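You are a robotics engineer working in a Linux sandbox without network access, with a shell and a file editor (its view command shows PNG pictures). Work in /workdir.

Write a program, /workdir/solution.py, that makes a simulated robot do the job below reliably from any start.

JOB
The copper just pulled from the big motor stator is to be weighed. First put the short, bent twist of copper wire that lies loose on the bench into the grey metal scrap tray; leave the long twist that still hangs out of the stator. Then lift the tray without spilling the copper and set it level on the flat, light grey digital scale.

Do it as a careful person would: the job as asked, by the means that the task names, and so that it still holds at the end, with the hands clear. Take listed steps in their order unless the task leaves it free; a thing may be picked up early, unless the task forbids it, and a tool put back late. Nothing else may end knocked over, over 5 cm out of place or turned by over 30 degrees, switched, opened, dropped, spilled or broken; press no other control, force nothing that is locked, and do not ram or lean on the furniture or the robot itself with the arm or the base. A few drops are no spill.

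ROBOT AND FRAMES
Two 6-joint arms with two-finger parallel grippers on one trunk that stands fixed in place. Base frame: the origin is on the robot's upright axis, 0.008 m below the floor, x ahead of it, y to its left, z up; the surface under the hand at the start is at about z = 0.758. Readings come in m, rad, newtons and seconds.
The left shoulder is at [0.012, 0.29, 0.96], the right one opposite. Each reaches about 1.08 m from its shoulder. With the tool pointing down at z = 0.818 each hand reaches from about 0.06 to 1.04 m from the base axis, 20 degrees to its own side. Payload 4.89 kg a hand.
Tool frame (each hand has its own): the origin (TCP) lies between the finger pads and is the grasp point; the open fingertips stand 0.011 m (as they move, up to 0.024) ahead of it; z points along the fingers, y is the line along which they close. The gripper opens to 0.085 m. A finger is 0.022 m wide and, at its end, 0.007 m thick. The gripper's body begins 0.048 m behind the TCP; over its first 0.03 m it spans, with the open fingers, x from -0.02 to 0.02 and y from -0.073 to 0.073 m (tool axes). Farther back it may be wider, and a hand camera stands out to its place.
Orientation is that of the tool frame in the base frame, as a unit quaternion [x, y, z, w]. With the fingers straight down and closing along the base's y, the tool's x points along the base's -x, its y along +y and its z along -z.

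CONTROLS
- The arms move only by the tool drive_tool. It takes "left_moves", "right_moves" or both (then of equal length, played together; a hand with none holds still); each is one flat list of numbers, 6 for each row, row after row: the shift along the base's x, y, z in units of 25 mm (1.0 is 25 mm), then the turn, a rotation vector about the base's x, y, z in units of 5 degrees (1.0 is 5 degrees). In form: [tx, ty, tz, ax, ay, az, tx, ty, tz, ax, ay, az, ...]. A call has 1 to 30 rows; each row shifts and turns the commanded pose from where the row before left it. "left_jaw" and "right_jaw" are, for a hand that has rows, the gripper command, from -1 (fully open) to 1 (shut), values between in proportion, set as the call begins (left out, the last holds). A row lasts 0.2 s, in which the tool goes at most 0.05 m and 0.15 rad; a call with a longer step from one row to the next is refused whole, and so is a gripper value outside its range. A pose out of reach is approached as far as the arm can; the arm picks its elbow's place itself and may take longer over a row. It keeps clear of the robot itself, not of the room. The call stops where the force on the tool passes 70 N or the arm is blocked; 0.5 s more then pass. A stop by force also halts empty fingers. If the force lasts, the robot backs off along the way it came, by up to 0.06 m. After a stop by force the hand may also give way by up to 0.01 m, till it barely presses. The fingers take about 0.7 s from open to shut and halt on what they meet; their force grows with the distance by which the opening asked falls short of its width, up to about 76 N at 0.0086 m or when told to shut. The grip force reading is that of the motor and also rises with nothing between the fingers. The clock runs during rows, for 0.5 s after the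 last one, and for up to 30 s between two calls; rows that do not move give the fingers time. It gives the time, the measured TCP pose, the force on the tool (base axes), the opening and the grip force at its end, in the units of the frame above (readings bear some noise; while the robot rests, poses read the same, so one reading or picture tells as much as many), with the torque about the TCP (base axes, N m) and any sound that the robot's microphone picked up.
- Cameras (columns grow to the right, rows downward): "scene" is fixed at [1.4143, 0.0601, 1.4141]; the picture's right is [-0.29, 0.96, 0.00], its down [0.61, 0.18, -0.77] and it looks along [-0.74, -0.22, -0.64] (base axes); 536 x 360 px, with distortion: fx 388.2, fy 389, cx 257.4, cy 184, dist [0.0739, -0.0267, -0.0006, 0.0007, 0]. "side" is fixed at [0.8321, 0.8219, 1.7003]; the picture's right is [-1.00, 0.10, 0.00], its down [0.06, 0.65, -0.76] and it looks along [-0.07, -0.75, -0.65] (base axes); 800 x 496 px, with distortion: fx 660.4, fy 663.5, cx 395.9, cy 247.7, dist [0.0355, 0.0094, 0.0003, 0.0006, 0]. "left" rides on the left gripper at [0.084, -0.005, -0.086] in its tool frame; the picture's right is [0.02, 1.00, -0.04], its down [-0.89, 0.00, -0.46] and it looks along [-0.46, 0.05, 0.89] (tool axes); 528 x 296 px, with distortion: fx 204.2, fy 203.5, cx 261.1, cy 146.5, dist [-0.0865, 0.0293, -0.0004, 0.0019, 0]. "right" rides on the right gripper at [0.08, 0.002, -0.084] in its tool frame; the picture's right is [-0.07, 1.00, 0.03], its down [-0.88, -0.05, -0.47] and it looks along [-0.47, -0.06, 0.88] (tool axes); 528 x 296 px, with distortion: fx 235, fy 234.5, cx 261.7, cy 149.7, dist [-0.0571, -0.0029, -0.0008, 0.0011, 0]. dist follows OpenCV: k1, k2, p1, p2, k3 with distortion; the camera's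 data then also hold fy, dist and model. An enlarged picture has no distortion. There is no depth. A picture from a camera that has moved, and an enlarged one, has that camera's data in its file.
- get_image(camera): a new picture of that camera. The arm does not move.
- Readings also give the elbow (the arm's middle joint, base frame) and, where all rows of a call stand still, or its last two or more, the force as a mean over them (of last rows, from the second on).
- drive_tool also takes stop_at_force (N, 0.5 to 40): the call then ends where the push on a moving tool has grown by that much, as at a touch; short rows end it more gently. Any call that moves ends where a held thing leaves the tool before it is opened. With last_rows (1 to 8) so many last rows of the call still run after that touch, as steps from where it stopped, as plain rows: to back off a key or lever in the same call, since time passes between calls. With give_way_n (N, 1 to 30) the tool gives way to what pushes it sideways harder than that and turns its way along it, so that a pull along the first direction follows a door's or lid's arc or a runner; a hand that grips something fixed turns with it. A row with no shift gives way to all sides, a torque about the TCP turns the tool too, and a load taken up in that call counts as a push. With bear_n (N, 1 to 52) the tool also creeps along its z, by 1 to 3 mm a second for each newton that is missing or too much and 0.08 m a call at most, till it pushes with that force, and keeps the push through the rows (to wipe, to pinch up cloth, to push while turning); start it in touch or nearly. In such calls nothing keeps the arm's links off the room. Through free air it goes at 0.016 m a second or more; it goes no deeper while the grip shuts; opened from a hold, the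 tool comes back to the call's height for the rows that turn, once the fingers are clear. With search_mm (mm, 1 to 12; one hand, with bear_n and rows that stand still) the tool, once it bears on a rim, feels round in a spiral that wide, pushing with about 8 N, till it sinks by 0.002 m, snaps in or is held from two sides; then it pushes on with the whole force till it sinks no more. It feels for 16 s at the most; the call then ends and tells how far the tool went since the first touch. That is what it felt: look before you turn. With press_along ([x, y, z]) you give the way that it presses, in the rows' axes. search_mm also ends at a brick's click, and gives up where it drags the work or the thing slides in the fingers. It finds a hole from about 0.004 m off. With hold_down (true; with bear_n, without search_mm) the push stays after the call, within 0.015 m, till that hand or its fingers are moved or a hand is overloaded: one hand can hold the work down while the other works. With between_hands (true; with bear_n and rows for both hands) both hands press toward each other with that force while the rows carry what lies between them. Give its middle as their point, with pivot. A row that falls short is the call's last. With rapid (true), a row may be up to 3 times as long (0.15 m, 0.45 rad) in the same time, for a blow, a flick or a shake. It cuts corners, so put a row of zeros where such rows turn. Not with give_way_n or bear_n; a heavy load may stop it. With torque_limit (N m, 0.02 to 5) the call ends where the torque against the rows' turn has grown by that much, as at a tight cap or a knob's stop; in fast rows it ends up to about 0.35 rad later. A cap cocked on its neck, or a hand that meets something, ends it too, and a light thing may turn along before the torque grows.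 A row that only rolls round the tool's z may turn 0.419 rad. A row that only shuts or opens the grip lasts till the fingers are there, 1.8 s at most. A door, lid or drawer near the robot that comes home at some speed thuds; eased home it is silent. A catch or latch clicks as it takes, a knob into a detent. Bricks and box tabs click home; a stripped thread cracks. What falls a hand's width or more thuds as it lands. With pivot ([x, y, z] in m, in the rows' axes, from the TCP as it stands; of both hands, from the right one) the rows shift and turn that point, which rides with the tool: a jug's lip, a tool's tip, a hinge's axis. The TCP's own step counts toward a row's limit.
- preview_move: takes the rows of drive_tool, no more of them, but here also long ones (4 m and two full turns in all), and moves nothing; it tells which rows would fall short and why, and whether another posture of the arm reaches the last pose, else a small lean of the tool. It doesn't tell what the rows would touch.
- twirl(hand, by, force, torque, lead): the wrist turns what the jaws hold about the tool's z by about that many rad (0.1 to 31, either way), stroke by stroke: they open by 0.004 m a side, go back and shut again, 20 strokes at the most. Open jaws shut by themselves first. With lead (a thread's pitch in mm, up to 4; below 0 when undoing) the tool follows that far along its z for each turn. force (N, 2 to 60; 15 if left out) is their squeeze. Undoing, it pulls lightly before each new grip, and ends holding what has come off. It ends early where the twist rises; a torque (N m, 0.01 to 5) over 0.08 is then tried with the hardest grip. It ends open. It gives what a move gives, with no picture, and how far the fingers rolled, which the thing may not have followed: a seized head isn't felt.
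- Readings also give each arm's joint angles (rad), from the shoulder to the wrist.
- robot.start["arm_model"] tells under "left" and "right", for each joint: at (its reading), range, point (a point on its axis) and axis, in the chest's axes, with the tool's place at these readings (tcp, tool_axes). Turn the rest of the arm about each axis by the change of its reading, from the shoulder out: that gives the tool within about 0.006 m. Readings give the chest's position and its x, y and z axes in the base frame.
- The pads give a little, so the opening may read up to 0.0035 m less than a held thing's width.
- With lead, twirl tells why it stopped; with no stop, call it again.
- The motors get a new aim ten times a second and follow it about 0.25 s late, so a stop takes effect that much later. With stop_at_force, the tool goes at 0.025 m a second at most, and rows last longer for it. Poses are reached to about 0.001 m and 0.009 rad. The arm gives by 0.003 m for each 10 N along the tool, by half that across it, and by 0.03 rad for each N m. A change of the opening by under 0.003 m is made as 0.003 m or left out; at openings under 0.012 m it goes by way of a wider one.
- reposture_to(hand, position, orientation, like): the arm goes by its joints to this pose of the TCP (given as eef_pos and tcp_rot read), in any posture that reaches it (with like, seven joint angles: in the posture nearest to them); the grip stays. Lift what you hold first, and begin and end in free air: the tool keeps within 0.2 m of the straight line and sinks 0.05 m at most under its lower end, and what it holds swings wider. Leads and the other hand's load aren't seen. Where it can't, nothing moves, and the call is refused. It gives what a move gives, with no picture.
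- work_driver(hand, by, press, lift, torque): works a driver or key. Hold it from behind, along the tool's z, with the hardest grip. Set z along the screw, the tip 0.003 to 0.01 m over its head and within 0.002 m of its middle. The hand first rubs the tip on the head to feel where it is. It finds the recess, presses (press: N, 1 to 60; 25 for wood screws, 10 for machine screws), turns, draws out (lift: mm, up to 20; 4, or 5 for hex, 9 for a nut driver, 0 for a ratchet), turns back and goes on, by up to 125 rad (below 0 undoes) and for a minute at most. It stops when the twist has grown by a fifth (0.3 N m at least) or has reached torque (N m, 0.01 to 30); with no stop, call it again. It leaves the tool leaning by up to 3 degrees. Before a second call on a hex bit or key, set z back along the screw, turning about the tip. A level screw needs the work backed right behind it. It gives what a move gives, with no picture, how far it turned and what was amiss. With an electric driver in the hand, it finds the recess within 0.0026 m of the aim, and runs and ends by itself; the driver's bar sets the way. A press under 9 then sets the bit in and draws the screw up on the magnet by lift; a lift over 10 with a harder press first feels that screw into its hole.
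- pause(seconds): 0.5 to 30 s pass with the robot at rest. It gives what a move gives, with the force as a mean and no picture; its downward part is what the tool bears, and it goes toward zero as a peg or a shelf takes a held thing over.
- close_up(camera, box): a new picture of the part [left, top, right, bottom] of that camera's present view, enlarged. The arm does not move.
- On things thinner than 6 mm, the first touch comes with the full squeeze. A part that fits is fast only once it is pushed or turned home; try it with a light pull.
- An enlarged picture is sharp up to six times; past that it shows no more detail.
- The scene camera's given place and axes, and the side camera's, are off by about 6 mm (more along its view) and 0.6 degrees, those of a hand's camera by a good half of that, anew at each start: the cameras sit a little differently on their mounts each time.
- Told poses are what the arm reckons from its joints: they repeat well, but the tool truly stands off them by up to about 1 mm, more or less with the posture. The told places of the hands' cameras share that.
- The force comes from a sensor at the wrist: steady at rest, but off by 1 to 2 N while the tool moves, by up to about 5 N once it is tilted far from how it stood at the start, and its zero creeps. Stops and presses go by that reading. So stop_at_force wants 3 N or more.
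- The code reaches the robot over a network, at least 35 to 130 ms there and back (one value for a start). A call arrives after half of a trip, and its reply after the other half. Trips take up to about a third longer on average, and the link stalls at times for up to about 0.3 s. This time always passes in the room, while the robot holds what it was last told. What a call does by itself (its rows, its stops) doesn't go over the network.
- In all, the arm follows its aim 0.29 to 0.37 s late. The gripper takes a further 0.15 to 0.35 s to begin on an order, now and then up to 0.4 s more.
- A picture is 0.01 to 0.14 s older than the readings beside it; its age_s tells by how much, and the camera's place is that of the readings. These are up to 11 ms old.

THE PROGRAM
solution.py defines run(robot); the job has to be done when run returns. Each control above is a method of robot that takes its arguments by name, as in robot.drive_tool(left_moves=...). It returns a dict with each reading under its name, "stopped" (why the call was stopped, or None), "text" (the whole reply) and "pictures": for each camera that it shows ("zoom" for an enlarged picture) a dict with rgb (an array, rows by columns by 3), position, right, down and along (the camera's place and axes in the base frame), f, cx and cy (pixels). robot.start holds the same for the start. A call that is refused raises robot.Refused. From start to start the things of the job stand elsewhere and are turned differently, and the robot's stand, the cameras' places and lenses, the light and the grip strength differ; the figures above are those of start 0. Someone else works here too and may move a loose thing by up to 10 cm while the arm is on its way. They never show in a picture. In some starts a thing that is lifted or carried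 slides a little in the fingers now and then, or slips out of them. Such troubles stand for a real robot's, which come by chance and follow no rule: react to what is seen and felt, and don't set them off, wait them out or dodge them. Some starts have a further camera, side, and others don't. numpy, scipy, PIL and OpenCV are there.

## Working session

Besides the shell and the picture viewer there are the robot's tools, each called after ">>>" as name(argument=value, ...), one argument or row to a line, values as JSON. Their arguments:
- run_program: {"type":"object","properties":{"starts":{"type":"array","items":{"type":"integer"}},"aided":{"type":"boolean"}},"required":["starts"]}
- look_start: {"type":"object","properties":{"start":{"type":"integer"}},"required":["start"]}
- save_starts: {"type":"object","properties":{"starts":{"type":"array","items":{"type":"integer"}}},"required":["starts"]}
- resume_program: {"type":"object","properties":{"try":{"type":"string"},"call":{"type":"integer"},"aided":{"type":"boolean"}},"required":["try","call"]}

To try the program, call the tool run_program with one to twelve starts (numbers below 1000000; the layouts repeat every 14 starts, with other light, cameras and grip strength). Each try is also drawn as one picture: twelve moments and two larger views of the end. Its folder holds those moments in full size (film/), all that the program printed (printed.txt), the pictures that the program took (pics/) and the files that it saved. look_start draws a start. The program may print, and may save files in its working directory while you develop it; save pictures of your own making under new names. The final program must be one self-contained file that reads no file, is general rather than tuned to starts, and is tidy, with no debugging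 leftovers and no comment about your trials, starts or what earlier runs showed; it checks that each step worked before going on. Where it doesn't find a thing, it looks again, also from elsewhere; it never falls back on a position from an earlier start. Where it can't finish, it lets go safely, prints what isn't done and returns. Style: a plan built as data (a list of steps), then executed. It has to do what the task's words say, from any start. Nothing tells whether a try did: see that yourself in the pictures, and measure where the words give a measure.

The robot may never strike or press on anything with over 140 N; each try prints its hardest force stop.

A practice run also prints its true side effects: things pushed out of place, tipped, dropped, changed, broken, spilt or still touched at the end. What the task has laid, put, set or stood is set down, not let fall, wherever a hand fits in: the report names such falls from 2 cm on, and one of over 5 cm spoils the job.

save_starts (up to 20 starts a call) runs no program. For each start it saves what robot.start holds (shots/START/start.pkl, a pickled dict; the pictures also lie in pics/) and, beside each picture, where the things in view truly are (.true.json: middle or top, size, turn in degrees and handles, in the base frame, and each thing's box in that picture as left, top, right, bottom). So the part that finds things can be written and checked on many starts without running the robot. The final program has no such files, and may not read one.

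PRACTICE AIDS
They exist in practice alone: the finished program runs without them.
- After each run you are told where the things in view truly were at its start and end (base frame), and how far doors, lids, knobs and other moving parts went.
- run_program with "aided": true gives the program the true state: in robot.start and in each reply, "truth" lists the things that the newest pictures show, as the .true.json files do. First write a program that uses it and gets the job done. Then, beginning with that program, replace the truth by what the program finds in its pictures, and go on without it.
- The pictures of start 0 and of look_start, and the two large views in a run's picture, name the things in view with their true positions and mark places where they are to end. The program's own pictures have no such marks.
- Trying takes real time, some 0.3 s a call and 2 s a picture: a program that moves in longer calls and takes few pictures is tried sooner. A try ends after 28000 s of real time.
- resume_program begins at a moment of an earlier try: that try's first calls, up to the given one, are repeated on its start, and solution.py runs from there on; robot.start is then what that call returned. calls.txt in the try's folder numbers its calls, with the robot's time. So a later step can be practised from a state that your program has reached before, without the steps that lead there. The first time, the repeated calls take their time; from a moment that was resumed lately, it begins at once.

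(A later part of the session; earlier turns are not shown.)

```bash
cd /workdir; cat dev/p4_job.py; cat dev/p5_dev.py dev/p6_fault.py; cat dev/mk.sh dev/mkf.sh dev/show.sh
```

```text
# ---------------------------------------------------------------- the job

ASIDES = np.array([(0, 0, 0), (0.4, 0.3, 0), (-0.4, 0.3, 0), (0, -0.5, 0)])   # for further looks


def require(condition, complaint):
    if not condition:
        raise Setback(complaint)


class Job:
    """What is known so far, and the steps that PLAN names. Each step checks its own outcome."""

    def __init__(self, robot):
        self.robot = robot
        self.arms = {side: Arm(robot, side) for side in ("left", "right")}
        self.lenses = {name: self.view(shot) for name, shot in robot.start["pictures"].items()}
        scene = self.lenses["scene"].camera
        self.middle = scene.backed((scene.p[2] - BENCH_GUESS) / scene.R[2, 2]).p    # of the work
        self.bench = BENCH_GUESS
        self.arm = min(self.arms.values(), key=lambda arm: norm(arm.base - self.middle))
        self.tray = self.scale = self.stator = self.twist = None
        self.clutter = None                 # points of what lies round the scale
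        self.crossing = None                # where a fallen twist lies across the tray's rim
        self.held = None                    # points of the twist as last taken, in the tool frame
        self.missed = []                    # points of the twist's line where it was tried
        self.watchers = {}                  # the true poses of the cameras that stand still
        self.tray_loaded = self.tray_moved = False
        self.rest = None                    # the hand's height with what it holds on the bench
        self.hold = self.route = None       # the hand in the tray's frame, and the tray's way
        self.empty = self.weight = 0.0      # the load read with an empty hand, and the tray's

    # ------------------------------------------------------------ looking

    def view(self, picture):
        balls = [arm.balls(arm.pose, arm.opening) for arm in self.arms.values()]
        return View(picture, *map(np.concatenate, zip(*balls)))

    def picture(self, name, points=None):
        """A new view from this camera, enlarged on these points if any are given."""
        lens = self.lenses[name]
        size = np.array(lens.tones.shape[1::-1])
        low, span = np.zeros(2), size
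        if points is not None:
            if name in self.arms:
                lens.camera = self.arms[name].pose @ self.arms[name].camera
            pixels = np.clip(lens.pixels(points).reshape(-1, 2), 0, size)
            span = size * np.clip(np.max(1.35 * np.ptp(pixels, 0) / size), 0.2, 1)
            low = np.clip((pixels.min(0) + pixels.max(0) - span) / 2, 0, size - span)
        reply = self.robot.close_up(camera=name, box=np.r_[low, low + span].astype(int).tolist())
        return self.view(reply["pictures"]["zoom"])

    def go(self, arm, goals):
        """Take a hand through free air to the first of these poses that it can get to."""
        way = next(filter(None, (safe_swing(arm, goal, self.stator) for goal in goals)), None)
        require(way is not None, f"the {arm.side} hand has no free way")
        arm.follow(way)

    def look(self, target, distance, towards, lowest):
        """A view of the target from the working hand, which stays at least this high."""
        self.go(self.arm, viewpoints(self.arm, target, distance, towards, lowest, self.stator))
        if self.arm.opening < JAW_OPEN - 0.005:
            self.arm.set_jaws(JAW_OPEN)
        return self.picture(self.arm.side)

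    def looks(self, target, distance, towards=UP, lowest=None):
        """Yields a view of the target and then, if more are asked for, views from elsewhere."""
        for aside in ASIDES:
            yield self.look(target, distance * (1 + 0.5 * norm(aside)), unit(towards) + aside,
                            lowest or self.bench + 0.27)

    def on_bench(self, point):
        return np.r_[point[:2], self.bench]

    def work_with(self, arm):
        """Make this the working arm, and send the other to its lookout."""
        if arm is not self.arm:
            self.withdraw()
            self.arm = arm
            self.watchers.pop(arm.side, None)

    def post_watchers(self):
        """Find the true poses of the other cameras, by the tray and the scale as measured."""
        pieces = np.concatenate([self.tray.at(TRAY_EDGES), self.scale.at(SCALE_EDGES)])
        for name in self.lenses:
            if name != self.arm.side and not (self.tray_moved and name in self.watchers):
                camera = true_camera(self.picture(name, pieces), pieces)
                if camera is not None:
                    self.watchers[name] = camera

    def watch(self, points):
        """Views of these points from the watching cameras."""
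        views = [self.picture(name, points) for name in self.watchers]
        for view, camera in zip(views, self.watchers.values()):
            view.camera = camera
        return views

    # ------------------------------------------------------------ the hands

    def raise_hands(self):
        for arm in self.arms.values():
            arm.drive(straight([arm.aim, arm.aim.shifted((HIGH - arm.aim.p[2]) * UP)], 0.045))
            arm.aim = arm.pose
        for arm in self.arms.values():
            self.go(arm, lookouts(arm, self.middle))

    def withdraw(self):
        self.go(self.arm, lookouts(self.arm, self.middle))

    def let_go(self):
        """Open the fingers a little and raise the hand over the things, clear of the stator."""
        arm = self.arm
        if arm.holding:
            arm.set_jaws(arm.opening + 0.02)
        rise = self.bench + 0.16 - arm.aim.p[2]
        if rise > 0.03:
            away = self.stator.pose.R[:, 0]
            ways = [straight([arm.aim, arm.aim.shifted(0.05 * UP + low * away),
                              arm.aim.shifted(rise * UP + high * away)], 0.012)
                    for low, high in ((0, 0), (0, 0.04), (0.015, 0.07))]
            squeeze = [np.maximum(0.03 - stator_gap(arm, way, arm.opening, self.stator), 0).mean()
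                       for way in ways]
            arm.drive(ways[np.argmin(squeeze)])

    def put_down(self):
        """Lower whatever is held till the hand is rid of its weight, and let go."""
        arm = self.arm
        weight = arm.load() - self.empty
        arm.aim = arm.pose
        if arm.holding:
            lowest = arm.aim.shifted(min(self.rest - 0.005 - arm.aim.p[2], 0) * UP)
            arm.feel(lowest, np.clip(weight + 1, 4, 15), 0.003)
        self.let_go()

    # ------------------------------------------------------------ finding things

    def survey(self):
        views = [self.picture(name) for name in self.lenses if name != self.arm.side]
        towards = UP + 0.5 * unit(self.arm.base - self.middle)
        for view in self.looks(self.middle, 0.65, towards, HIGH):
            views.append(view)
            tray = find_box(views, TRAY_SIZE, self.middle, 0.6)[0]
            scale = max(find_box(views, SCALE_SIZE, self.middle, 0.6), key=lambda found:
                        found.score - (footprint_distance(tray, TRAY_SIZE, found.pose.p)[0] < 0))
            if min(tray.score, scale.score) > 0.45:
                self.tray, self.scale, self.clutter = tray, scale, None
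                self.middle = (tray.pose.p + scale.pose.p) / 2
                return
        raise Setback("the tray and the scale are not both to be seen")

    def locate_stator(self):
        towards = UP + unit(self.arm.base - self.middle)
        for view in self.looks(self.middle + 0.1 * UP, 0.6, towards, HIGH):
            stator = find_stator([view], self.middle, 0.5, np.radians(np.arange(0, 360, 10)))
            sides = 1.2 * UP + heading(stator.pose.yaw + np.array([-0.6, 0.6]))
            views = [view] + [self.look(stator.pose.p + 0.14 * UP, 0.58, side, HIGH)
                              for side in sides]
            for reach, swing in ((0.15, 0.8), (0.03, 0.15)):
                yaws = stator.pose.yaw + np.linspace(-swing, swing, 21)
                stator = find_stator(views, stator.pose.p, reach, yaws)
            if stator.score > 0.1:
                self.stator = stator
                return
        raise Setback("the stator's open end is not to be seen")

    def spot_twist(self, view, near, reach):
        """Look for the short twist. Outside the tray, where the long one lies too, only a close
        match counts."""
        twist = find_twist(view, near, reach)
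        inside = footprint_distance(self.tray, TRAY_SIZE, twist.at(TWIST_LINE)) < -0.003
        found = twist.score > (0.5 if inside.mean() > 0.3 else 0.7)
        self.twist = twist if found else None
        self.tray_loaded = found and inside.all()

    def twist_is_in(self):
        return self.tray_loaded

    def twist_is_at_tray(self):
        return self.tray_loaded or self.crossing is not None

    def locate_twist(self):
        near = self.on_bench((self.stator.pose.p + self.middle) / 2)
        for view in self.looks(near, 0.42, UP + 0.45 * self.stator.pose.R[:, 0]):
            self.spot_twist(view, near, 0.4)
            if self.twist:
                return
        raise Setback("the loose twist is not to be seen")

    def measure_tray(self):
        """Find the tray from above and, once the twist has been taken, whether it is in there."""
        near = self.on_bench(self.tray.pose.p)
        for view in self.looks(near, 0.45):
            if self.tray_moved:
                views = [view] + self.watch(self.tray.at(1.3 * TRAY_EDGES))
                found = find_box(views, TRAY_SIZE, near + 0.01 * UP, 0.15)[0]
                found.growth = self.tray.growth
                tray = fit_thing(views, found, TRAY_EDGES, rise=0.008, tilt=0.04, shift=0.005)
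            else:
                tray = fit_on_bench(view, find_box([view], TRAY_SIZE, near, 0.15)[0], TRAY_RIM)
            if tray.score > (0.45 if self.tray_moved else 0.7):
                self.tray = tray
                if self.held is not None:
                    self.spot_twist(view, tray.pose.p + TRAY_FLOOR * UP, 0.12)
                    self.crossing = None if self.tray_loaded else rim_crossing(view, tray)
                return
        raise Setback("the tray is not to be seen")

    def measure_scale(self):
        """Find the scale from above, and what lies round it. The tray may cover some of it."""
        near = self.on_bench(self.scale.pose.p)
        for view in self.looks(near, 0.42):
            view = view.behind(self.tray.at(TRAY_EDGES))
            for found in find_box([view], SCALE_SIZE, near, 0.15):
                scale = facing_right(view, fit_on_bench(view, found, SCALE_EDGES))
                if found.score > 0.5 and scale.score > 0.7 and button_darkness(view, scale) > 0.1:
                    self.scale, self.clutter = scale, find_clutter(view, scale)
                    return
            covered = footprint_distance(self.tray, TRAY_SIZE, near)[0] < 0.06
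            if covered and self.clutter is not None:
                return
        raise Setback("the scale is not to be seen")

    # ------------------------------------------------------------ the twist

    def hover_over_twist(self):
        """Bring a hand over the twist till a close look confirms its place; returns the grip."""
        for _ in range(3):
            grips = [grip for arm in self.arms.values()
                     for grip in twist_grips(arm, self.twist, self.tray, self.stator, self.missed)]
            require(grips, "no hand can get at the twist")
            _, arm, point, grip = min(grips, key=lambda grip: grip[0] + (grip[1] is not self.arm))
            self.work_with(arm)
            self.go(arm, [grip.backed(HOVER)])
            arm.set_jaws(TWIST_OPENING)
            twist = find_twist(self.picture(arm.side), self.twist.pose.p, 0.05)
            moved = norm(twist.at(TWIST_LINE) - self.twist.at(TWIST_LINE)).max()
            require(twist.score > 0.45 and moved < 0.04, "the twist is no longer under the hand")
            change, self.twist = twist.pose @ self.twist.pose.inverse(), twist
            if moved < 0.012:
                self.missed.append(point)
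                return change @ grip
        raise Setback("the twist does not stay where it was seen")

    def check_twist_held(self):
        require(self.arm.holding and 0.011 < self.arm.opening < 0.028,
                "the twist is not between the fingers")

    def straddle_on_bench(self):
        """Put the fingers down on either side of the twist; this tells the bench's height."""
        grip = self.hover_over_twist()
        arm = self.arm
        arm.settle(grip.backed(0.04))
        require(arm.feel(grip.backed(-0.02), 4), "the fingers did not meet the bench")
        early = arm.pose.p[2] - grip.p[2]
        require(early < 0.016, "the fingers met something above the bench")
        if self.rest is None or early < 0:
            self.bench += early
        arm.move(arm.pose.shifted(0.0025 * UP))
        self.held, self.rest = arm.aim.to_local(self.twist.at(TWIST_LINE)), arm.aim.p[2]

    def straddle_on_rim(self):
        """Put the fingers on either side of a twist that has fallen across the tray's rim."""
        grips = [grip for arm in self.arms.values()
                 for grip in rim_grips(arm, self.crossing, self.tray, self.stator)]
        require(grips, "no hand can get at the twist")
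        _, arm, grip = min(grips, key=lambda grip: grip[0])
        self.work_with(arm)
        self.go(arm, [grip.backed(HOVER)])
        arm.set_jaws(RIM_OPENING)
        arm.feel(grip, 4, 0.004)
        self.held = np.linspace((-0.09, 0, 0.012), (0.09, 0, 0.012), 19)
        self.rest = grip.p[2] - TRAY_SIZE[2]

    def grip_twist(self):
        if self.crossing is None:
            self.straddle_on_bench()
        else:
            self.straddle_on_rim()
        arm = self.arm
        self.empty = arm.load()
        arm.set_jaws(0.0135)
        if arm.read("grasp_force") < 22:
            arm.set_jaws(0)
        self.check_twist_held()

    def carry_twist(self):
        arm = self.arm
        arm.move(*twist_lift(arm, self.held, self.tray, self.stator), step=0.012)
        self.check_twist_held()
        for _ in range(3):
            way = twist_berth(arm, self.held, self.tray, self.stator)
            require(way is not None, "the hand has no way to the tray")
            arm.follow(way)
            self.check_twist_held()
            views = [self.picture(name) for name in self.lenses]
            tray = find_box(views, TRAY_SIZE, self.on_bench(self.tray.pose.p), 0.15)[0]
            if tray.score < 0.4 or norm(tray.pose.p - self.tray.pose.p) < 0.03:
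                return
            self.tray = tray
        raise Setback("the tray does not stay where it was seen")

    def lay_twist(self):
        self.arm.move(self.arm.aim.shifted(-0.05 * UP), step=0.015)
        self.check_twist_held()
        self.put_down()
        self.measure_tray()
        require(self.tray_loaded, "the twist is not in the tray")

    # ------------------------------------------------------------ the tray

    def grip_tray(self):
        require(self.tray_loaded, "the twist is not in the tray")
        berths = tray_berths(self.tray, self.scale, self.stator, self.clutter)
        carries = itertools.chain.from_iterable(
            tray_carries(self.arms.values(), self.tray, self.twist.at(TWIST_LINE), berths,
                         self.bench + CARRY, self.stator, bank) for bank in (MOST_BANK, 0.1))
        arm, self.hold, self.route = next(carries, (None,) * 3)
        require(arm, "no hand can carry the tray to the scale")
        self.work_with(arm)
        self.post_watchers()
        grip = self.tray.pose @ self.hold
        self.go(arm, [grip.backed(WALL_HOVER)])
        arm.set_jaws(WALL_OPENING)
        seen = self.see_tray(self.tray)
        require(seen.score > 0.5 and norm(seen.pose.p - self.tray.pose.p) < 0.012,
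                "the tray is no longer where it was seen")
        arm.settle(grip.backed(0.065))
        require(not arm.feel(grip.backed(0.035), 6, 0.005), "the fingers met the tray's rim")
        arm.set_jaws(0.02)
        require(arm.feel(grip.backed(-0.018), 4), "the finger did not meet the tray's floor")
        early = arm.pose.p[2] - grip.p[2]
        require(early < 0.024, "the fingers do not get down the tray's wall")
        arm.move(arm.pose.shifted(0.001 * UP))
        self.empty, self.rest = arm.load(), arm.aim.p[2] + self.bench - self.tray.pose.p[2]
        self.tray_moved = True
        arm.set_jaws(0)
        arm.load()
        require(arm.holding and arm.opening < 0.008, "the tray's wall is not between the fingers")
        if early < 0.008:
            self.tray.pose = self.tray.pose.shifted(early * UP)
        self.hold = self.tray.pose.inverse() @ arm.aim

    def see_tray(self, expected):
        """The tray as the watching cameras see it, which has to be near where it is expected."""
        views = self.watch(np.concatenate([expected.at(TRAY_EDGES), self.scale.at(SCALE_EDGES)]))
        if not views:
            return expected
        tray = fit_thing(views, expected, TRAY_EDGES, rise=0.007, tilt=0.03, shift=0.002,
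                         about=self.arm.pose.p)
        require(tray.score > 0.36, "the tray is not where it should be")
        views = [view.behind(tray.at(TRAY_EDGES)) for view in views]
        if edge_score(views, self.scale.at(SCALE_EDGES)) < 0.6:
            scale = find_box(views, SCALE_SIZE, self.scale.pose.p, 0.12)[0]
            require(scale.score < 0.6 or norm(scale.pose.p - self.scale.pose.p) < 0.012,
                    "the scale has moved")
        return tray

    def follow_tray(self):
        """See how the tray sits in the hand now, so that the next move holds it level."""
        self.tray.pose = self.arm.aim @ self.hold.inverse()
        self.tray = self.see_tray(self.tray)
        self.hold = self.tray.pose.inverse() @ self.arm.aim

    def tray_is_aloft(self):
        return self.tray.at(TRAY_EDGES)[..., 2].min() > self.bench + 0.008

    def lift_tray(self):
        """Lean the hand outward till the jaws no longer give way to the tray, then raise it."""
        arm, grip, shut = self.arm, self.hold, self.arm.opening
        low = self.tray.pose.shifted(0.006 * UP)
        arm.move(low @ grip, step=0.003)
        for bank in np.radians(np.arange(5, 51, 5)):
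            before = arm.opening
            arm.move(*[low @ banked(grip, bank - less) for less in (0.044, 0)])
            if arm.opening - before < 0.0012:
                break
        self.hold = banked(grip, min(bank, 0.03 + 1.04 * (arm.opening - shut) / PRY))
        arm.move(low.shifted(0.01 * UP) @ self.hold, step=0.004)
        self.follow_tray()
        arm.move(self.route[0] @ self.hold, step=0.005)
        self.follow_tray()
        self.weight = arm.load() - self.empty
        require(self.weight > 5 and self.tray_is_aloft(), "the tray did not come off the bench")

    def carry_tray(self):
        arm = self.arm
        for first in range(0, len(self.route.p) - 1, 3):
            before = arm.opening
            arm.move(*(self.route[first:first + 4] @ self.hold), step=0.01, stop_at_force=6)
            require(arm.load() - self.empty > 0.75 * self.weight, "the tray rests on something")
            self.follow_tray()
            require(self.tray_is_aloft() and abs(arm.opening - before) < 0.005,
                    "the tray has slipped in the fingers")

    def set_tray_down(self):
        arm = self.arm
        arm.move(self.route[-1] @ self.hold, step=0.005)
        on_pan = arm.aim.shifted((SCALE_SIZE[2] - CARRY) * UP)
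        require(arm.feel(on_pan.shifted(-0.014 * UP), 0.6 * self.weight, 0.0015),
                "the tray did not meet the scale")
        self.tray.pose = self.route[-1]
        self.let_go()

    def check_tray_on_scale(self):
        self.measure_tray()
        place = self.scale.pose.to_local(self.tray.pose.p)[0] - PAN_MIDDLE
        button = footprint_distance(self.tray, TRAY_SIZE, self.scale.at(BUTTON_MIDDLE))[0]
        require(self.tray_loaded, "the twist is not in the tray")
        require(norm(place[:2]) < PAN_REACH and abs(place[2]) < 0.008, "the tray is not on the pan")
        require(self.tray.pose.tilt < np.radians(2.5), "the tray is not level")
        require(button > BUTTON_RADIUS, "the tray lies on the tare button")


@dataclass
class Step:
    name: str
    action: Callable
    again_from: str = ""                # the step to go back to after a setback, if not this one
    needless: Callable = None           # tells whether the step can be left out
    tries: int = 4


PLAN = [
    Step("raise the hands", Job.raise_hands),
    Step("survey the bench", Job.survey, tries=2),
    Step("find the stator", Job.locate_stator, tries=2),
    Step("find the tray", Job.measure_tray, "survey the bench"),
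    Step("find the loose twist", Job.locate_twist, "find the tray", Job.twist_is_at_tray, tries=2),
    Step("grip the twist", Job.grip_twist, "find the tray", Job.twist_is_in, tries=7),
    Step("bring it over the tray", Job.carry_twist, "find the tray", Job.twist_is_in, tries=7),
    Step("lay it in the tray", Job.lay_twist, "find the tray", Job.twist_is_in),
    Step("find the scale", Job.measure_scale, "survey the bench", tries=2),
    Step("grip the tray's wall", Job.grip_tray, "find the tray", tries=6),
    Step("lift the tray level", Job.lift_tray, "find the tray", tries=8),
    Step("carry it over the scale", Job.carry_tray, "find the tray", tries=8),
    Step("set it down", Job.set_tray_down, "find the tray"),
    Step("see it level on the scale", Job.check_tray_on_scale, "find the tray", tries=3),
    Step("take the hand away", Job.withdraw, tries=2),
]


def run(robot):
    job = Job(robot)
    names = [step.name for step in PLAN]
    setbacks = collections.Counter()
    number = 0
    while number < len(PLAN):
        step = PLAN[number]
        try:
            if not (step.needless and step.needless(job)):
                step.action(job)
            number += 1
        except (Setback, robot.Refused) as trouble:
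            print(f"{step.name}: {trouble}")
            with contextlib.suppress(robot.Refused):
                job.put_down()
            setbacks[step.name] += 1
            if setbacks[step.name] >= step.tries:
                print("Not done:", "; ".join(names[number:]))
                return
            number = names.index(step.again_from or step.name)
    print("Done: the twist is in the tray, and the tray is level on the scale.")


# ------------------------------------------------ development logging only
import pickle,traceback
np.set_printoptions(precision=4,suppress=True,linewidth=200)
DATA=[];TRUTH={};STATE={'step':''}
def log(*a):
    with open('log.txt','a') as f: print(*a,file=f)
def _note(rep):
    for x in rep.get('truth',[]): TRUTH[x['name']+('#top' if 'top' in x else '')]=x
def _brief(r):
    if isinstance(r,Thing): return '%s y%.1f t%.1f g%.3f s%.2f'%(r.pose.p,np.degrees(r.pose.yaw),np.degrees(r.pose.tilt),r.growth[1],r.score)
    if isinstance(r,list): return ' ; '.join(_brief(x) for x in r[:2])
    if isinstance(r,Pose): return str(r.p)
    if isinstance(r,np.ndarray) and r.ndim>1: return 'n=%d'%len(r)
    return str(r)
def _wrap(name):
    f=globals()[name]
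    def g(*a,**k):
        r=f(*a,**k); extra=''
        if name=='fit_thing' and k.get('growth'): return r
        if name in('fit_thing','fit_on_bench') and len(a[2])!=len(SCALE_EDGES) and 'copper scrap tray' in TRUTH:
            t=TRUTH['copper scrap tray']; extra=' ERR %s truetilt %s low %s'%(((r.at(np.array([0,0,.0275]))[0]-t['centre'])*1000).round(),t['tilt'],t['foot_top_z'][0])
        log('     ',name.replace('on_bench','thing'),_brief(r),extra); return r
    globals()[name]=g
for _n in 'find_box fit_thing find_twist find_stator true_camera edge_score fit_on_bench rim_crossing find_clutter'.split(): _wrap(_n)
class Spy:
    def __init__(s,r): s.r=r; s.start=r.start; s.Refused=r.Refused; _note(r.start); s.n=0; s.hand={}; s.see(r.start)
    def see(s,rep):
        s.t=rep['time']; s.hand={h:(np.array(rep[h+'_eef_pos']),Rotation.from_quat(rep[h+'_tcp_rot']).as_matrix(),rep[h+'_gripper_width']) for h in('left','right')}
    def close_up(s,**k):
        s.n+=1; r=s.r.close_up(**k); _note(r); DATA.append(dict(tag=STATE['step'],n=s.n,cam=k['camera'],pic=r['pictures']['zoom'],T=dict(TRUTH),hand=s.hand)); return r
    def preview_move(s,**k):
        s.n+=1; r=s.r.preview_move(**k)
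        if 'fall short' in r['text']: log('   ',s.n,'PREVIEW',r['text'][:200])
        return r
    def pause(s,**k):
        s.n+=1; r=s.r.pause(**k); s.see(r); log('   ',s.n,'pause',r[s.h+'_wrist_force'],r[s.h+'_moment'],r[s.h+'_gripper_width'],r[s.h+'_grasp_force']); return r
    def drive_tool(s,**k):
        s.n+=1; r=s.r.drive_tool(**k); s.see(r); s.h=h='left' if 'left_moves' in k else 'right'
        log('   ',s.n,'t%.0f'%s.t,h,len(k[h+'_moves'])//6,{a:round(b,2) for a,b in k.items() if 'moves' not in a},r[h+'_eef_pos'],'lean%.0f'%np.degrees(np.arccos(-s.hand[h][1][2,2].clip(-1,1))),'w',r[h+'_gripper_width'],r[h+'_grasp_force'],r[h+'_wrist_force'],(r['stopped'] or '')[:90]); return r
def _step(st):
    f=st.action
    def g(job):
        STATE['step']=st.name; STATE['job']=job; log('STEP',st.name)
        try: f(job)
        except Setback as e: log('SETBACK',st.name,e); raise
    st.action=g
for _s in PLAN:_step(_s)
_run=run
def run(robot):
    try: _run(Spy(robot))
    finally:
        j=STATE.get('job')
        T0={x['name']+('#top' if 'top' in x else ''):x for x in robot.start.get('truth',[])}
        for d in DATA[:6]: T0.update(d['T'])
        if 'copper scrap tray' in T0 and j.stator:
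            t=T0['copper scrap tray']; best=None
            for fl in (0,np.pi):
                st=Pose.level(np.r_[t['centre'][:2],.75],np.radians(t['yaw'])+fl)@Pose.level([0.3196,0.2097,0],np.radians(-61))
                e=(st.to_local(j.stator.pose.p)[0,:2]*1000).round(),round(float(np.degrees(wrap(j.stator.pose.yaw-st.yaw))))
                if best is None or norm(e[0])<norm(best[0]): best=e
            log('STATORERR',*best,'bench err',round(1000*(j.bench-t['foot_top_z'][0])))
        log('END bench',j.bench,'stator',_brief(j.stator),'scale',_brief(j.scale)); pickle.dump(DATA,open('data.pkl','wb'))
# ------------------------------------------------ fault injection, development only
_drive=Spy.drive_tool; _init=Spy.__init__
def _i(s,r):
    _init(s,r); rng=np.random.default_rng(int(abs(r.start['pictures']['scene']['position'][0]*1e7+r.start['pictures']['left']['f']*1e3))+SEED)
    s.fault=FAULTS[rng.integers(len(FAULTS))]; s.count=collections.Counter(); s.rng=rng
    print('FAULT',s.fault); log('FAULT',s.fault); STATE['spy']=s
    if 'no_side' in s.fault:
        s.start=dict(r.start); s.start['pictures']={k:v for k,v in r.start['pictures'].items() if k!='side'}
def _d(s,**k):
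    h='left' if 'left_moves' in k else 'right'; st=STATE['step']; s.count[st]+=1; f=s.fault
    share=None
    if st.startswith('bring it') and 'twist' in f and s.count[st]==f['twist'][0]: share=f['twist'][1]
    if st.startswith('carry it') and s.count[st]==f.get('tray'): share=s.rng.uniform(.3,1)
    if share is None: return _drive(s,**k)
    m=k[h+'_moves']; k[h+'_moves']=m[:6*max(1,int(len(m)//6*share))]; _drive(s,**k)
    _drive(s,**{h+'_moves':[0.]*30,h+'_jaw':-.3}); r=dict(_drive(s,**{h+'_moves':[0.]*24,h+'_jaw':1. if st.startswith('carry') else .68}))
    r['stopped']='INJECTED: the held thing left the tool'; return r
Spy.__init__=_i; Spy.drive_tool=_d
def _belief(st,key,names):
    f=st.action
    def g(job):
        s=STATE['spy']
        for name in names:
            if s.fault.get(key)==name and not s.count[key]:
                s.count[key]=1; d=s.rng.uniform(.03,.1)*heading(s.rng.uniform(0,6.28)); log('BELIEF',name,d)
                th=getattr(job,name); th.pose=th.pose.shifted(d)
                if name=='tray' and job.tray_loaded: job.twist.pose=job.twist.pose.shifted(d)
        f(job)
    st.action=g
_belief(PLAN[9],'late',('tray','scale')); _belief(PLAN[6],'mid',('tray',))
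cd /workdir/dev; cat p0_head.py p1_vision.py p2_arm.py p3_plan.py p4_job.py > final.py
if [ "$1" = final ]; then cp final.py ../solution.py; else cat final.py p5_dev.py > ../solution.py; fi
cd ..; python3 -c "import solution"
cd /workdir/dev; sh mk.sh; echo "FAULTS=$1; SEED=${2:-0}" >> ../solution.py; cat p6_fault.py >> ../solution.py; cd ..; python3 -c "import solution"
# show.sh run from-pattern nlines [skip]
sed -n "/$2/,\$p" /workdir/runs/$1/log.txt | grep -vE "edge_score|true_camera" | sed -E "s/'stop_at_force': /F/; s/'(left|right)_jaw': /J/; s/ +/ /g; s/stopped in row ([0-9]+) \((left|right) hand\): the (force|held).*/STOP\1 \3/; s/(left|right) //; s/, / /g; s/ g[01]\.[0-9]+//; s/truetilt/tt/" | tail -n +${4:-1} | head -$3
```

```bash
cd /workdir/dev; cat sub.py stats.py; mkdir -p bak2; cp p?_*.py bak2/; ls ../runs | tail -30; sh show.sh 019_121 "STEP carry it" 40 2>/dev/null || ls ../runs/019*
```

```text
def sub(fn,pairs):
    s=open(fn).read()
    for a,b in pairs:
        assert s.count(a)==1,(fn,a,s.count(a))
        s=s.replace(a,b)
    open(fn,'w').write(s)
import sys,re,glob,pickle,numpy as np
sys.path.insert(0,'/workdir/dev')
def boxd(p,h):
    o=np.abs(p)-h; return np.linalg.norm(np.maximum(o,0))+min(o.max(),0)
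for d in sorted(glob.glob('/workdir/runs/%s_start*'%sys.argv[1])):
    L=open(d+'/log.txt').read().split('\n'); step=''; S={}
    add=lambda k,v:S.setdefault(k,[]).append(v)
    for l in L:
        if l.startswith('STEP'): step=l[5:]
        m=re.search(r'(find_box|fit_thing|find_twist|find_stator) .*? s(-?[\d.]+)',l)
        if m: add((step[:14],m[1]),float(m[2]))
        if 'true_camera' in l: add('cam','x' if 'None' in l else 'o')
        m=re.search(r'ERR \[(.*?)\] truetilt (\S+)',l)
        if m: add('err',[float(x) for x in m[1].split()]); add('tilt',int(m[2]))
        m=re.search(r"_jaw': 1.0.* w (\S+) (\S+)",l)
        if m: add('grip',float(m[2]))
        m=re.search(r"copper_in n=(\d+)",l)
        if m: add('cu',int(m[1]))
        if 'STATORERR' in l: S['st']=l[10:]
        if 'SETBACK' in l: add('sb',l[8:70])
        if 'PREVIEW' in l: add('pv',1)
    g=lambda a,b,f=min:'%.2f'%f(S[(a[:14],b)]) if (a[:14],b) in S else '-'
    D=pickle.load(open(d+'/data.pkl','rb')); T=D[-1]['T']; extra=''
    if 'scrap scale tare button' in T:
        t=T['copper scrap tray'];y=np.radians(t['yaw']);R=np.array([[np.cos(y),np.sin(y)],[-np.sin(y),np.cos(y)]])
        extra='btn %.0f off %.0f'%(1000*(boxd(R@(np.array(T['scrap scale tare button']['centre'][:2])-t['centre'][:2]),np.array([.171,.126]))-.009),1000*np.linalg.norm(np.array(T['scrap scale pan#top']['top'][:2])-t['centre'][:2]))
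    print(d.split('start')[-1],'G%.0f'%S.get('grip',[0])[-1],'sv',g('survey the bench','find_box'),'st',g('find the stator','find_stator'),S.get('st',''),'tr',g('find the tray','fit_thing'),'tw',g('find the loose twist','find_twist'),g('grip the twist','find_twist'),'ov',g('bring it over the tray','find_box'),'sc',g('find the scale','fit_thing'),''.join(S.get('cam',[])),'trk',g("grip the tray's",'fit_thing'),g('lift the tray level','fit_thing'),g('carry it over the','fit_thing'),g('see it level on','fit_thing'),'cu',g('lay it in the tray','find_twist'),g('see it level on','find_twist'),'e',np.abs(S['err']).max(0).astype(int) if 'err' in S else '','t',max(S.get('tilt',[0])),extra,'pv',len(S.get('pv',[])),S.get('sb',''))
011_start6
012_start6
013_start6
014_start6
015_start6
016_start0
016_start6
017_start101
017_start102
017_start103
017_start105
017_start106
017_start107
017_start108
017_start109
017_start110
017_start111
017_start113
017_start114
018_start115
018_start116
018_start117
018_start118
018_start121
018_start122
019_start115
019_start116
019_start117
019_start121
019_start122
```

```bash
cd /workdir/dev; grep -n "stopped in row" ../runs/019_start121/log.txt | cut -c1-260; sh show.sh 019_start121 "STEP carry it" 34 | cut -c1-170; python3 stats.py 017 | cut -c1-250
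```

```text
30:    33 t54 left 30 {'stop_at_force': 4.0} [0.8143, 0.474, 0.7829] lean12 w 0.0425 0.1 [0.4, -0.7, 1.2] stopped in row 17 (left hand): the force on the tool changed by as much as was asked; the 
62:    61 t109 left 24 {'stop_at_force': 4.0} [0.6799, 0.7087, 0.8405] lean1 w 0.0155 27.3 [0.4, 0.7, 1.7] stopped in row 5 (left hand): the force on the tool changed by as much as was asked; the c
86:    83 t146 left 27 {'stop_at_force': 4.0} [0.5747, 0.7087, 0.7861] lean0 w 0.0205 0.1 [0.0, -0.2, 1.4] stopped in row 21 (left hand): the force on the tool changed by as much as was asked; the 
127:    128 t194 left 17 {'stop_at_force': 4.0} [0.5139, 0.4687, 0.831] lean2 w 0.0029 63.0 [1.4, 0.8, -0.1] stopped in row 2 (left hand): the force on the tool changed by as much as was asked; the c
149:    150 t228 left 27 {'stop_at_force': 4.0} [0.516, 0.4717, 0.7947] lean3 w 0.0202 0.0 [-0.1, -0.3, 0.5] stopped in row 21 (left hand): the force on the tool changed by as much as was asked; the 
169:    171 t247 left 4 {'stop_at_force': 6} [0.5279, 0.448, 0.8253] lean1 w 0.0032 62.8 [0.0, -0.2, -11.5] stopped in row 4 (left hand): the force on the tool changed by as much as was asked; the c
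170:SETBACK carry it over the scale the left hand did not get there (stopped in row 4 (left hand): the force on the tool changed by as much as was asked; the commanded pose now lies on the row's line, as far along as the tool got)
172:    173 t251 left 16 {'stop_at_force': 13.1} [0.5275, 0.4488, 0.7999] lean4 w 0.0032 62.6 [0.0, -0.9, -9.4] stopped in row 12 (left hand): the force on the tool changed by as much as was asked; the 
195:    195 t285 left 27 {'stop_at_force': 4.0} [0.528, 0.4491, 0.795] lean3 w 0.0202 0.4 [0.0, 0.0, 1.1] stopped in row 21 (left hand): the force on the tool changed by as much as was asked; the 
245:    252 t333 left 25 {'stop_at_force': 7.14} [0.567, 0.3592, 0.8047] lean2 w 0.0032 62.4 [0.3, -0.2, -10.7] stopped in row 19 (left hand): the force on the tool changed by as much as was asked; the 
STEP carry it over the scale
 99 t162 4 {F6} [0.5717 0.6838 0.8253] lean1 w 0.0032 62.5 [0.3 0.2 -11.7] 
 100 pause [0.3 0.0 -11.6] [0.31 1.47 0.0] 0.0032 62.7
 fit_thing [0.6946 0.6546 0.7987] y78.5 t0.2 s0.75 ERR [ 2. -0. 2.] tt 0 low 0.796
 104 t166 4 {F6} [0.5767 0.6575 0.8253] lean2 w 0.0032 63.0 [0.1 -0.3 -11.2] 
 105 pause [0.2 -0.2 -11.4] [0.68 1.32 0.02] 0.0032 62.8
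 fit_thing [0.6885 0.5983 0.7997] y63.9 t0.3 s0.77 ERR [ 1. -1. 2.] tt 1 low 0.796
 109 t172 10 {F6} [0.5569 0.5989 0.8255] lean1 w 0.0032 62.2 [0.4 0.2 -11.5] 
 110 pause [0.2 0.3 -11.6] [0.56 1.35 0.01] 0.0032 62.2
 fit_thing [0.6703 0.5447 0.7998] y66.1 t0.2 s0.78 ERR [ 1. -0. 2.] tt 0 low 0.796
 114 t178 10 {F6} [0.5371 0.5398 0.8254] lean1 w 0.0032 61.9 [0.2 0.0 -11.3] 
 115 pause [0.5 0.2 -11.5] [0.52 1.42 0.0] 0.0032 62.7
 fit_thing [0.6524 0.4904 0.7982] y68.3 t0.5 s0.77 ERR [1. 0. 2.] tt 0 low 0.794
 119 t183 10 {F6} [0.5174 0.4813 0.8254] lean1 w 0.0032 62.6 [0.8 0.0 -11.8] 
 120 pause [0.5 0.2 -12.2] [0.46 1.44 0.01] 0.0032 62.8
 fit_thing [0.6344 0.4365 0.7938] y70.6 t0.0 s0.76 ERR [0. 1. 2.] tt 0 low 0.791
 124 t187 3 {F6} [0.5136 0.469 0.8312] lean1 w 0.0032 62.7 [0.3 0.1 -11.2] 
 125 t190 5 {J-0.3} [0.5137 0.4686 0.8312] lean2 w 0.0562 0.0 [-0.1 -0.3 0.6] 
 126 t192 4 {J1.0} [0.5138 0.4687 0.831] lean2 w 0.0029 62.7 [0.9 -0.5 0.5] 
SETBACK carry it over the scale the hand did not get there (INJECTED: the held thing left the tool)
 127 pause [-1.2 -0.5 0.1] [-0.02 -0.29 0.09] 0.0029 63.0
 128 t194 17 {F4.0} [0.5139 0.4687 0.831] lean2 w 0.0029 63.0 [1.4 0.8 -0.1] STOP2 force
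 129 t198 3 {J0.46} [0.5138 0.4686 0.831] lean2 w 0.0227 0.1 [0.1 -0.5 0.2] 
 130 t200 9 {} [0.5134 0.4683 0.9186] lean2 w 0.0227 0.1 [0.1 -0.4 0.5] 
STEP find the tray
 132 t203 9 {} [0.6804 0.445 1.1031] lean19 w 0.0227 0.0 [-0.3 0.7 -0.1] 
 133 t205 3 {J-1.0} [0.6805 0.4449 1.1033] lean20 w 0.0853 0.1 [0.2 1.0 -0.2] 
 find_box [0.6304 0.4245 0.7692] y72.0 t0.0 s0.50 ; [0.6544 0.2925 0.7692] y148.0 t0.0 g1.000 s0.13 
 fit_thing [0.6325 0.4247 0.7722] y70.9 t3.2 s0.67 ERR [0. 0. 2.] tt 3 low 0.758
 find_twist [0.6025 0.4717 0.7752] y51.0 t0.0 s0.91 
STEP find the scale
 139 t210 9 {} [0.7129 0.2282 1.0738] lean18 w 0.0853 0.0 [0.1 1.0 -0.3] 
 find_box [0.6767 0.2249 0.7592] y100.0 t0.0 s0.50 ; [0.4287 0.1809 0.7592] y88.0 t0.0 g1.000 s0.19 
 fit_thing [0.676 0.2254 0.7592] y98.7 t0.0 s0.83 
101 G33 sv 0.54 st 0.60 [2. 7.] -3 bench err 0 tr 0.91 tw 0.82 0.77 ov 0.52 sc 0.88 ooo trk 0.70 0.70 0.69 0.73 cu - - e [6 4 3] t 2 btn 13 off 32 pv 0 ['find the scale the right hand has no free way']
102 G85 sv 0.62 st 0.61 [17.  3.] -6 bench err 0 tr 0.88 tw 0.83 0.77 ov 0.53 sc 0.89 ooo trk 0.71 0.69 0.68 0.60 cu - - e [5 6 4] t 2 btn 6 off 29 pv 0 
103 G53 sv 0.66 st 0.60 [15. -2.] -4 bench err 1 tr 0.89 tw 0.84 0.81 ov 0.61 sc 0.87 ooo trk 0.79 0.78 0.75 0.75 cu - - e [5 4 1] t 1 btn 13 off 31 pv 0 
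105 G37 sv 0.64 st 0.63 [3. 5.] -10 bench err 0 tr 0.90 tw 0.89 0.85 ov 0.61 sc 0.88 ooo trk 0.69 0.72 0.73 0.71 cu - - e [6 2 9] t 1 btn 9 off 28 pv 0 
106 G53 sv 0.62 st 0.62 [19.  8.] -2 bench err 0 tr 0.92 tw 0.88 0.80 ov 0.54 sc 0.90 ooo trk 0.76 0.76 0.71 0.74 cu - - e [4 3 7] t 1 btn 13 off 30 pv 0 
107 G51 sv 0.76 st 0.61 [17.  6.] -9 bench err 1 tr 0.92 tw 0.85 0.81 ov 0.55 sc 0.62 ooo trk 0.67 0.68 0.64 0.75 cu - - e [1 3 9] t 2 btn 14 off 33 pv 0 
108 G56 sv 0.58 st 0.46 [-31.   9.] 20 bench err 0 tr 0.91 tw 0.82 0.74 ov 0.57 sc 0.90 ooo trk 0.78 0.77 0.75 0.80 cu - - e [4 2 4] t 2 btn 12 off 35 pv 0 
109 G56 sv 0.56 st 0.69 [17.  7.] -4 bench err 1 tr 0.89 tw 0.88 0.83 ov 0.53 sc 0.89 ooo trk 0.72 0.71 0.76 0.74 cu - - e [7 4 3] t 1 btn 13 off 34 pv 0 
110 G40 sv 0.77 st 0.70 [ 3. -1.] -5 bench err 1 tr 0.91 tw 0.86 0.85 ov 0.73 sc 0.89 ooo trk 0.81 0.78 0.76 0.74 cu - - e [3 2 8] t 1 btn 10 off 28 pv 0 
111 G56 sv 0.57 st 0.53 [14.  6.] -7 bench err 0 tr 0.69 tw 0.88 0.80 ov 0.52 sc 0.53 ooo trk 0.71 0.70 0.54 0.59 cu - - e [ 7 11  9] t 2 btn 12 off 35 pv 0 ['find the scale the scale is not to be seen']
113 G29 sv 0.69 st 0.64 [-0. -6.] -1 bench err 1 tr 0.88 tw 0.94 0.90 ov 0.63 sc 0.89 ooo trk 0.82 0.81 0.75 0.77 cu - - e [3 1 3] t 2 btn 11 off 33 pv 0 
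114 G57 sv 0.53 st 0.54 [14.  9.] -6 bench err 1 tr 0.92 tw 0.94 0.88 ov 0.55 sc 0.90 ooo trk 0.80 0.78 0.73 0.77 cu - - e [5 6 6] t 1 btn 14 off 37 pv 0 
```

```bash
cd /workdir/dev; sh show.sh 019_start121 "STEP grip the twist" 42 | cut -c1-170; cat ../runs/019_start121/printed.txt; ls ../runs/019_start121; for d in ../runs/01[6-9]_*; do echo $d $(grep -A2 "STEP lay it" $d/log.txt | grep stop_at | sed -E 's/.*(left|right) ([0-9]+) .*stopped in row ([0-9]+).*/\3 of \2;/; s/.*stop_at.*/nostop;/'); done
```

```text
STEP grip the twist
 29 t47 10 {} [0.8038 0.4649 0.8421] lean12 w 0.0853 0.0 [0.5 -0.4 0.3] 
 30 t49 3 {J0.01} [0.8036 0.4649 0.8423] lean12 w 0.0425 0.1 [0.3 -0.5 0.2] 
 find_twist [0.8492 0.477 0.75 ] y49.5 t0.0 s0.89 
 32 t50 2 {} [0.8101 0.4693 0.8126] lean12 w 0.0425 0.1 [0.3 -0.3 0.5] 
 33 t54 30 {F4.0} [0.8143 0.474 0.7829] lean12 w 0.0425 0.1 [0.4 -0.7 1.2] STOP17 force
 34 t55 1 {} [0.8143 0.4741 0.7849] lean12 w 0.0425 0.0 [0.1 -0.3 0.6] 
 35 pause [0.3 -0.3 0.6] [0.03 0.08 0.01] 0.0425 0.1
 36 t59 3 {J0.68} [0.8145 0.474 0.7852] lean12 w 0.0173 38.0 [0.5 -0.5 0.7] 
STEP bring it over the tray
 37 t64 21 {} [0.7286 0.4217 0.935] lean12 w 0.0173 37.7 [-0.1 -0.7 -1.0] 
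 38 t66 7 {} [0.6803 0.5889 0.9347] lean12 w 0.0173 37.4 [0.4 -0.6 -0.5] 
 39 t69 5 {J-0.3} [0.6804 0.5887 0.9347] lean12 w 0.0551 0.1 [0.4 -0.5 0.3] 
 40 t71 4 {J0.68} [0.6804 0.5887 0.9348] lean12 w 0.014 0.1 [0.6 -0.9 0.2] 
SETBACK bring it over the tray the hand did not get there (INJECTED: the held thing left the tool)
 41 pause [0.3 -0.5 0.3] [0.06 0.06 0.02] 0.014 0.1
STEP find the tray
 43 t75 10 {} [0.7126 0.7469 1.1048] lean18 w 0.014 0.0 [0.1 -0.1 0.0] 
 44 t77 3 {J-1.0} [0.7128 0.7468 1.1049] lean18 w 0.085 0.1 [0.3 0.0 -0.3] 
 find_box [0.6992 0.7099 0.7592] y92.0 t0.0 s0.77 ; [1.0552 0.5139 0.7592] y32.0 t0.0 g1.000 s0.22 
 fit_thing [0.6993 0.7094 0.7592] y92.8 t0.0 s0.91 ERR [ 0. -1. 1.] tt 0 low 0.758
 find_twist [0.7183 0.5944 0.7622] y-113.5 t0.0 s0.55 
 rim_crossing [0.6853 0.5394 0.8142] 
STEP grip the twist
 47 t82 13 {} [0.6855 0.539 0.9071] lean0 w 0.085 0.1 [0.4 0.4 -0.1] 
 48 t83 3 {J-0.51} [0.6855 0.5389 0.907] lean1 w 0.0641 0.1 [0.2 0.3 0.1] 
 49 t88 18 {F4.0} [0.6859 0.5394 0.837] lean1 w 0.0641 0.0 [0.1 -0.1 -0.2] 
 50 pause [0.0 -0.1 0.1] [0.03 0.01 0.01] 0.0641 0.0
 51 t91 3 {J0.68} [0.6858 0.5391 0.8382] lean0 w 0.0166 30.7 [0.2 0.2 2.7] 
STEP bring it over the tray
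 52 t94 14 {} [0.6854 0.539 0.9876] lean0 w 0.0155 26.9 [0.2 -0.2 -1.1] 
 53 t97 8 {} [0.6795 0.7081 0.9869] lean0 w 0.0155 27.8 [-0.1 -1.0 -0.7] 
 find_box [0.6993 0.7134 0.7592] y92.0 t0.0 s0.67 ; [0.6993 0.6694 0.7592] y92.0 t0.0 g1.000 s0.34 
STEP lay it in the tray
 58 t99 4 {} [0.6801 0.7083 0.9372] lean0 w 0.0155 27.5 [0.6 0.2 -0.9] 
 59 pause [0.7 -0.1 -0.6] [-0.03 0.1 0.01] 0.0155 27.7
 60 t107 30 {F4.0} [0.6797 0.7079 0.848] lean0 w 0.0155 27.7 [0.2 -1.3 2.4] 
 61 t109 24 {F4.0} [0.6799 0.7087 0.8405] lean1 w 0.0155 27.3 [0.4 0.7 1.7] STOP5 force
 62 t110 3 {J0.16} [0.6797 0.7085 0.8395] lean0 w 0.0356 0.0 [0.2 -0.3 0.1] 
 63 t113 8 {} [0.6798 0.7083 0.9183] lean0 w 0.0356 0.2 [0.1 0.1 -0.1] 
 65 t115 7 {} [0.7006 0.7649 1.1013] lean22 w 0.0356 0.1 [0.1 -0.1 -0.3] 
 66 t117 3 {J-1.0} [0.7006 0.7649 1.1015] lean22 w 0.0853 0.0 [0.0 -0.4 0.3] 
FAULT {'twist': (2, 0.6), 'tray': 6}
bring it over the tray: the left hand did not get there (INJECTED: the held thing left the tool)
carry it over the scale: the left hand did not get there (INJECTED: the held thing left the tool)
carry it over the scale: the left hand did not get there (stopped in row 4 (left hand): the force on the tool changed by as much as was asked; the commanded pose now lies on the row's line, as far along as the tool got)
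Done: the twist is in the tray, and the tray is level on the scale.
calls.txt
data.pkl
film
film.png
log.txt
pics
printed.txt
solution.py
../runs/016_start0
../runs/016_start6
../runs/017_start101
../runs/017_start102
../runs/017_start103
../runs/017_start105
../runs/017_start106
../runs/017_start107
../runs/017_start108
../runs/017_start109
../runs/017_start110
../runs/017_start111
../runs/017_start113
../runs/017_start114
../runs/018_start115
../runs/018_start116
../runs/018_start117
../runs/018_start118
../runs/018_start121
../runs/018_start122
../runs/019_start115
../runs/019_start116
../runs/019_start117
../runs/019_start121
../runs/019_start122
```

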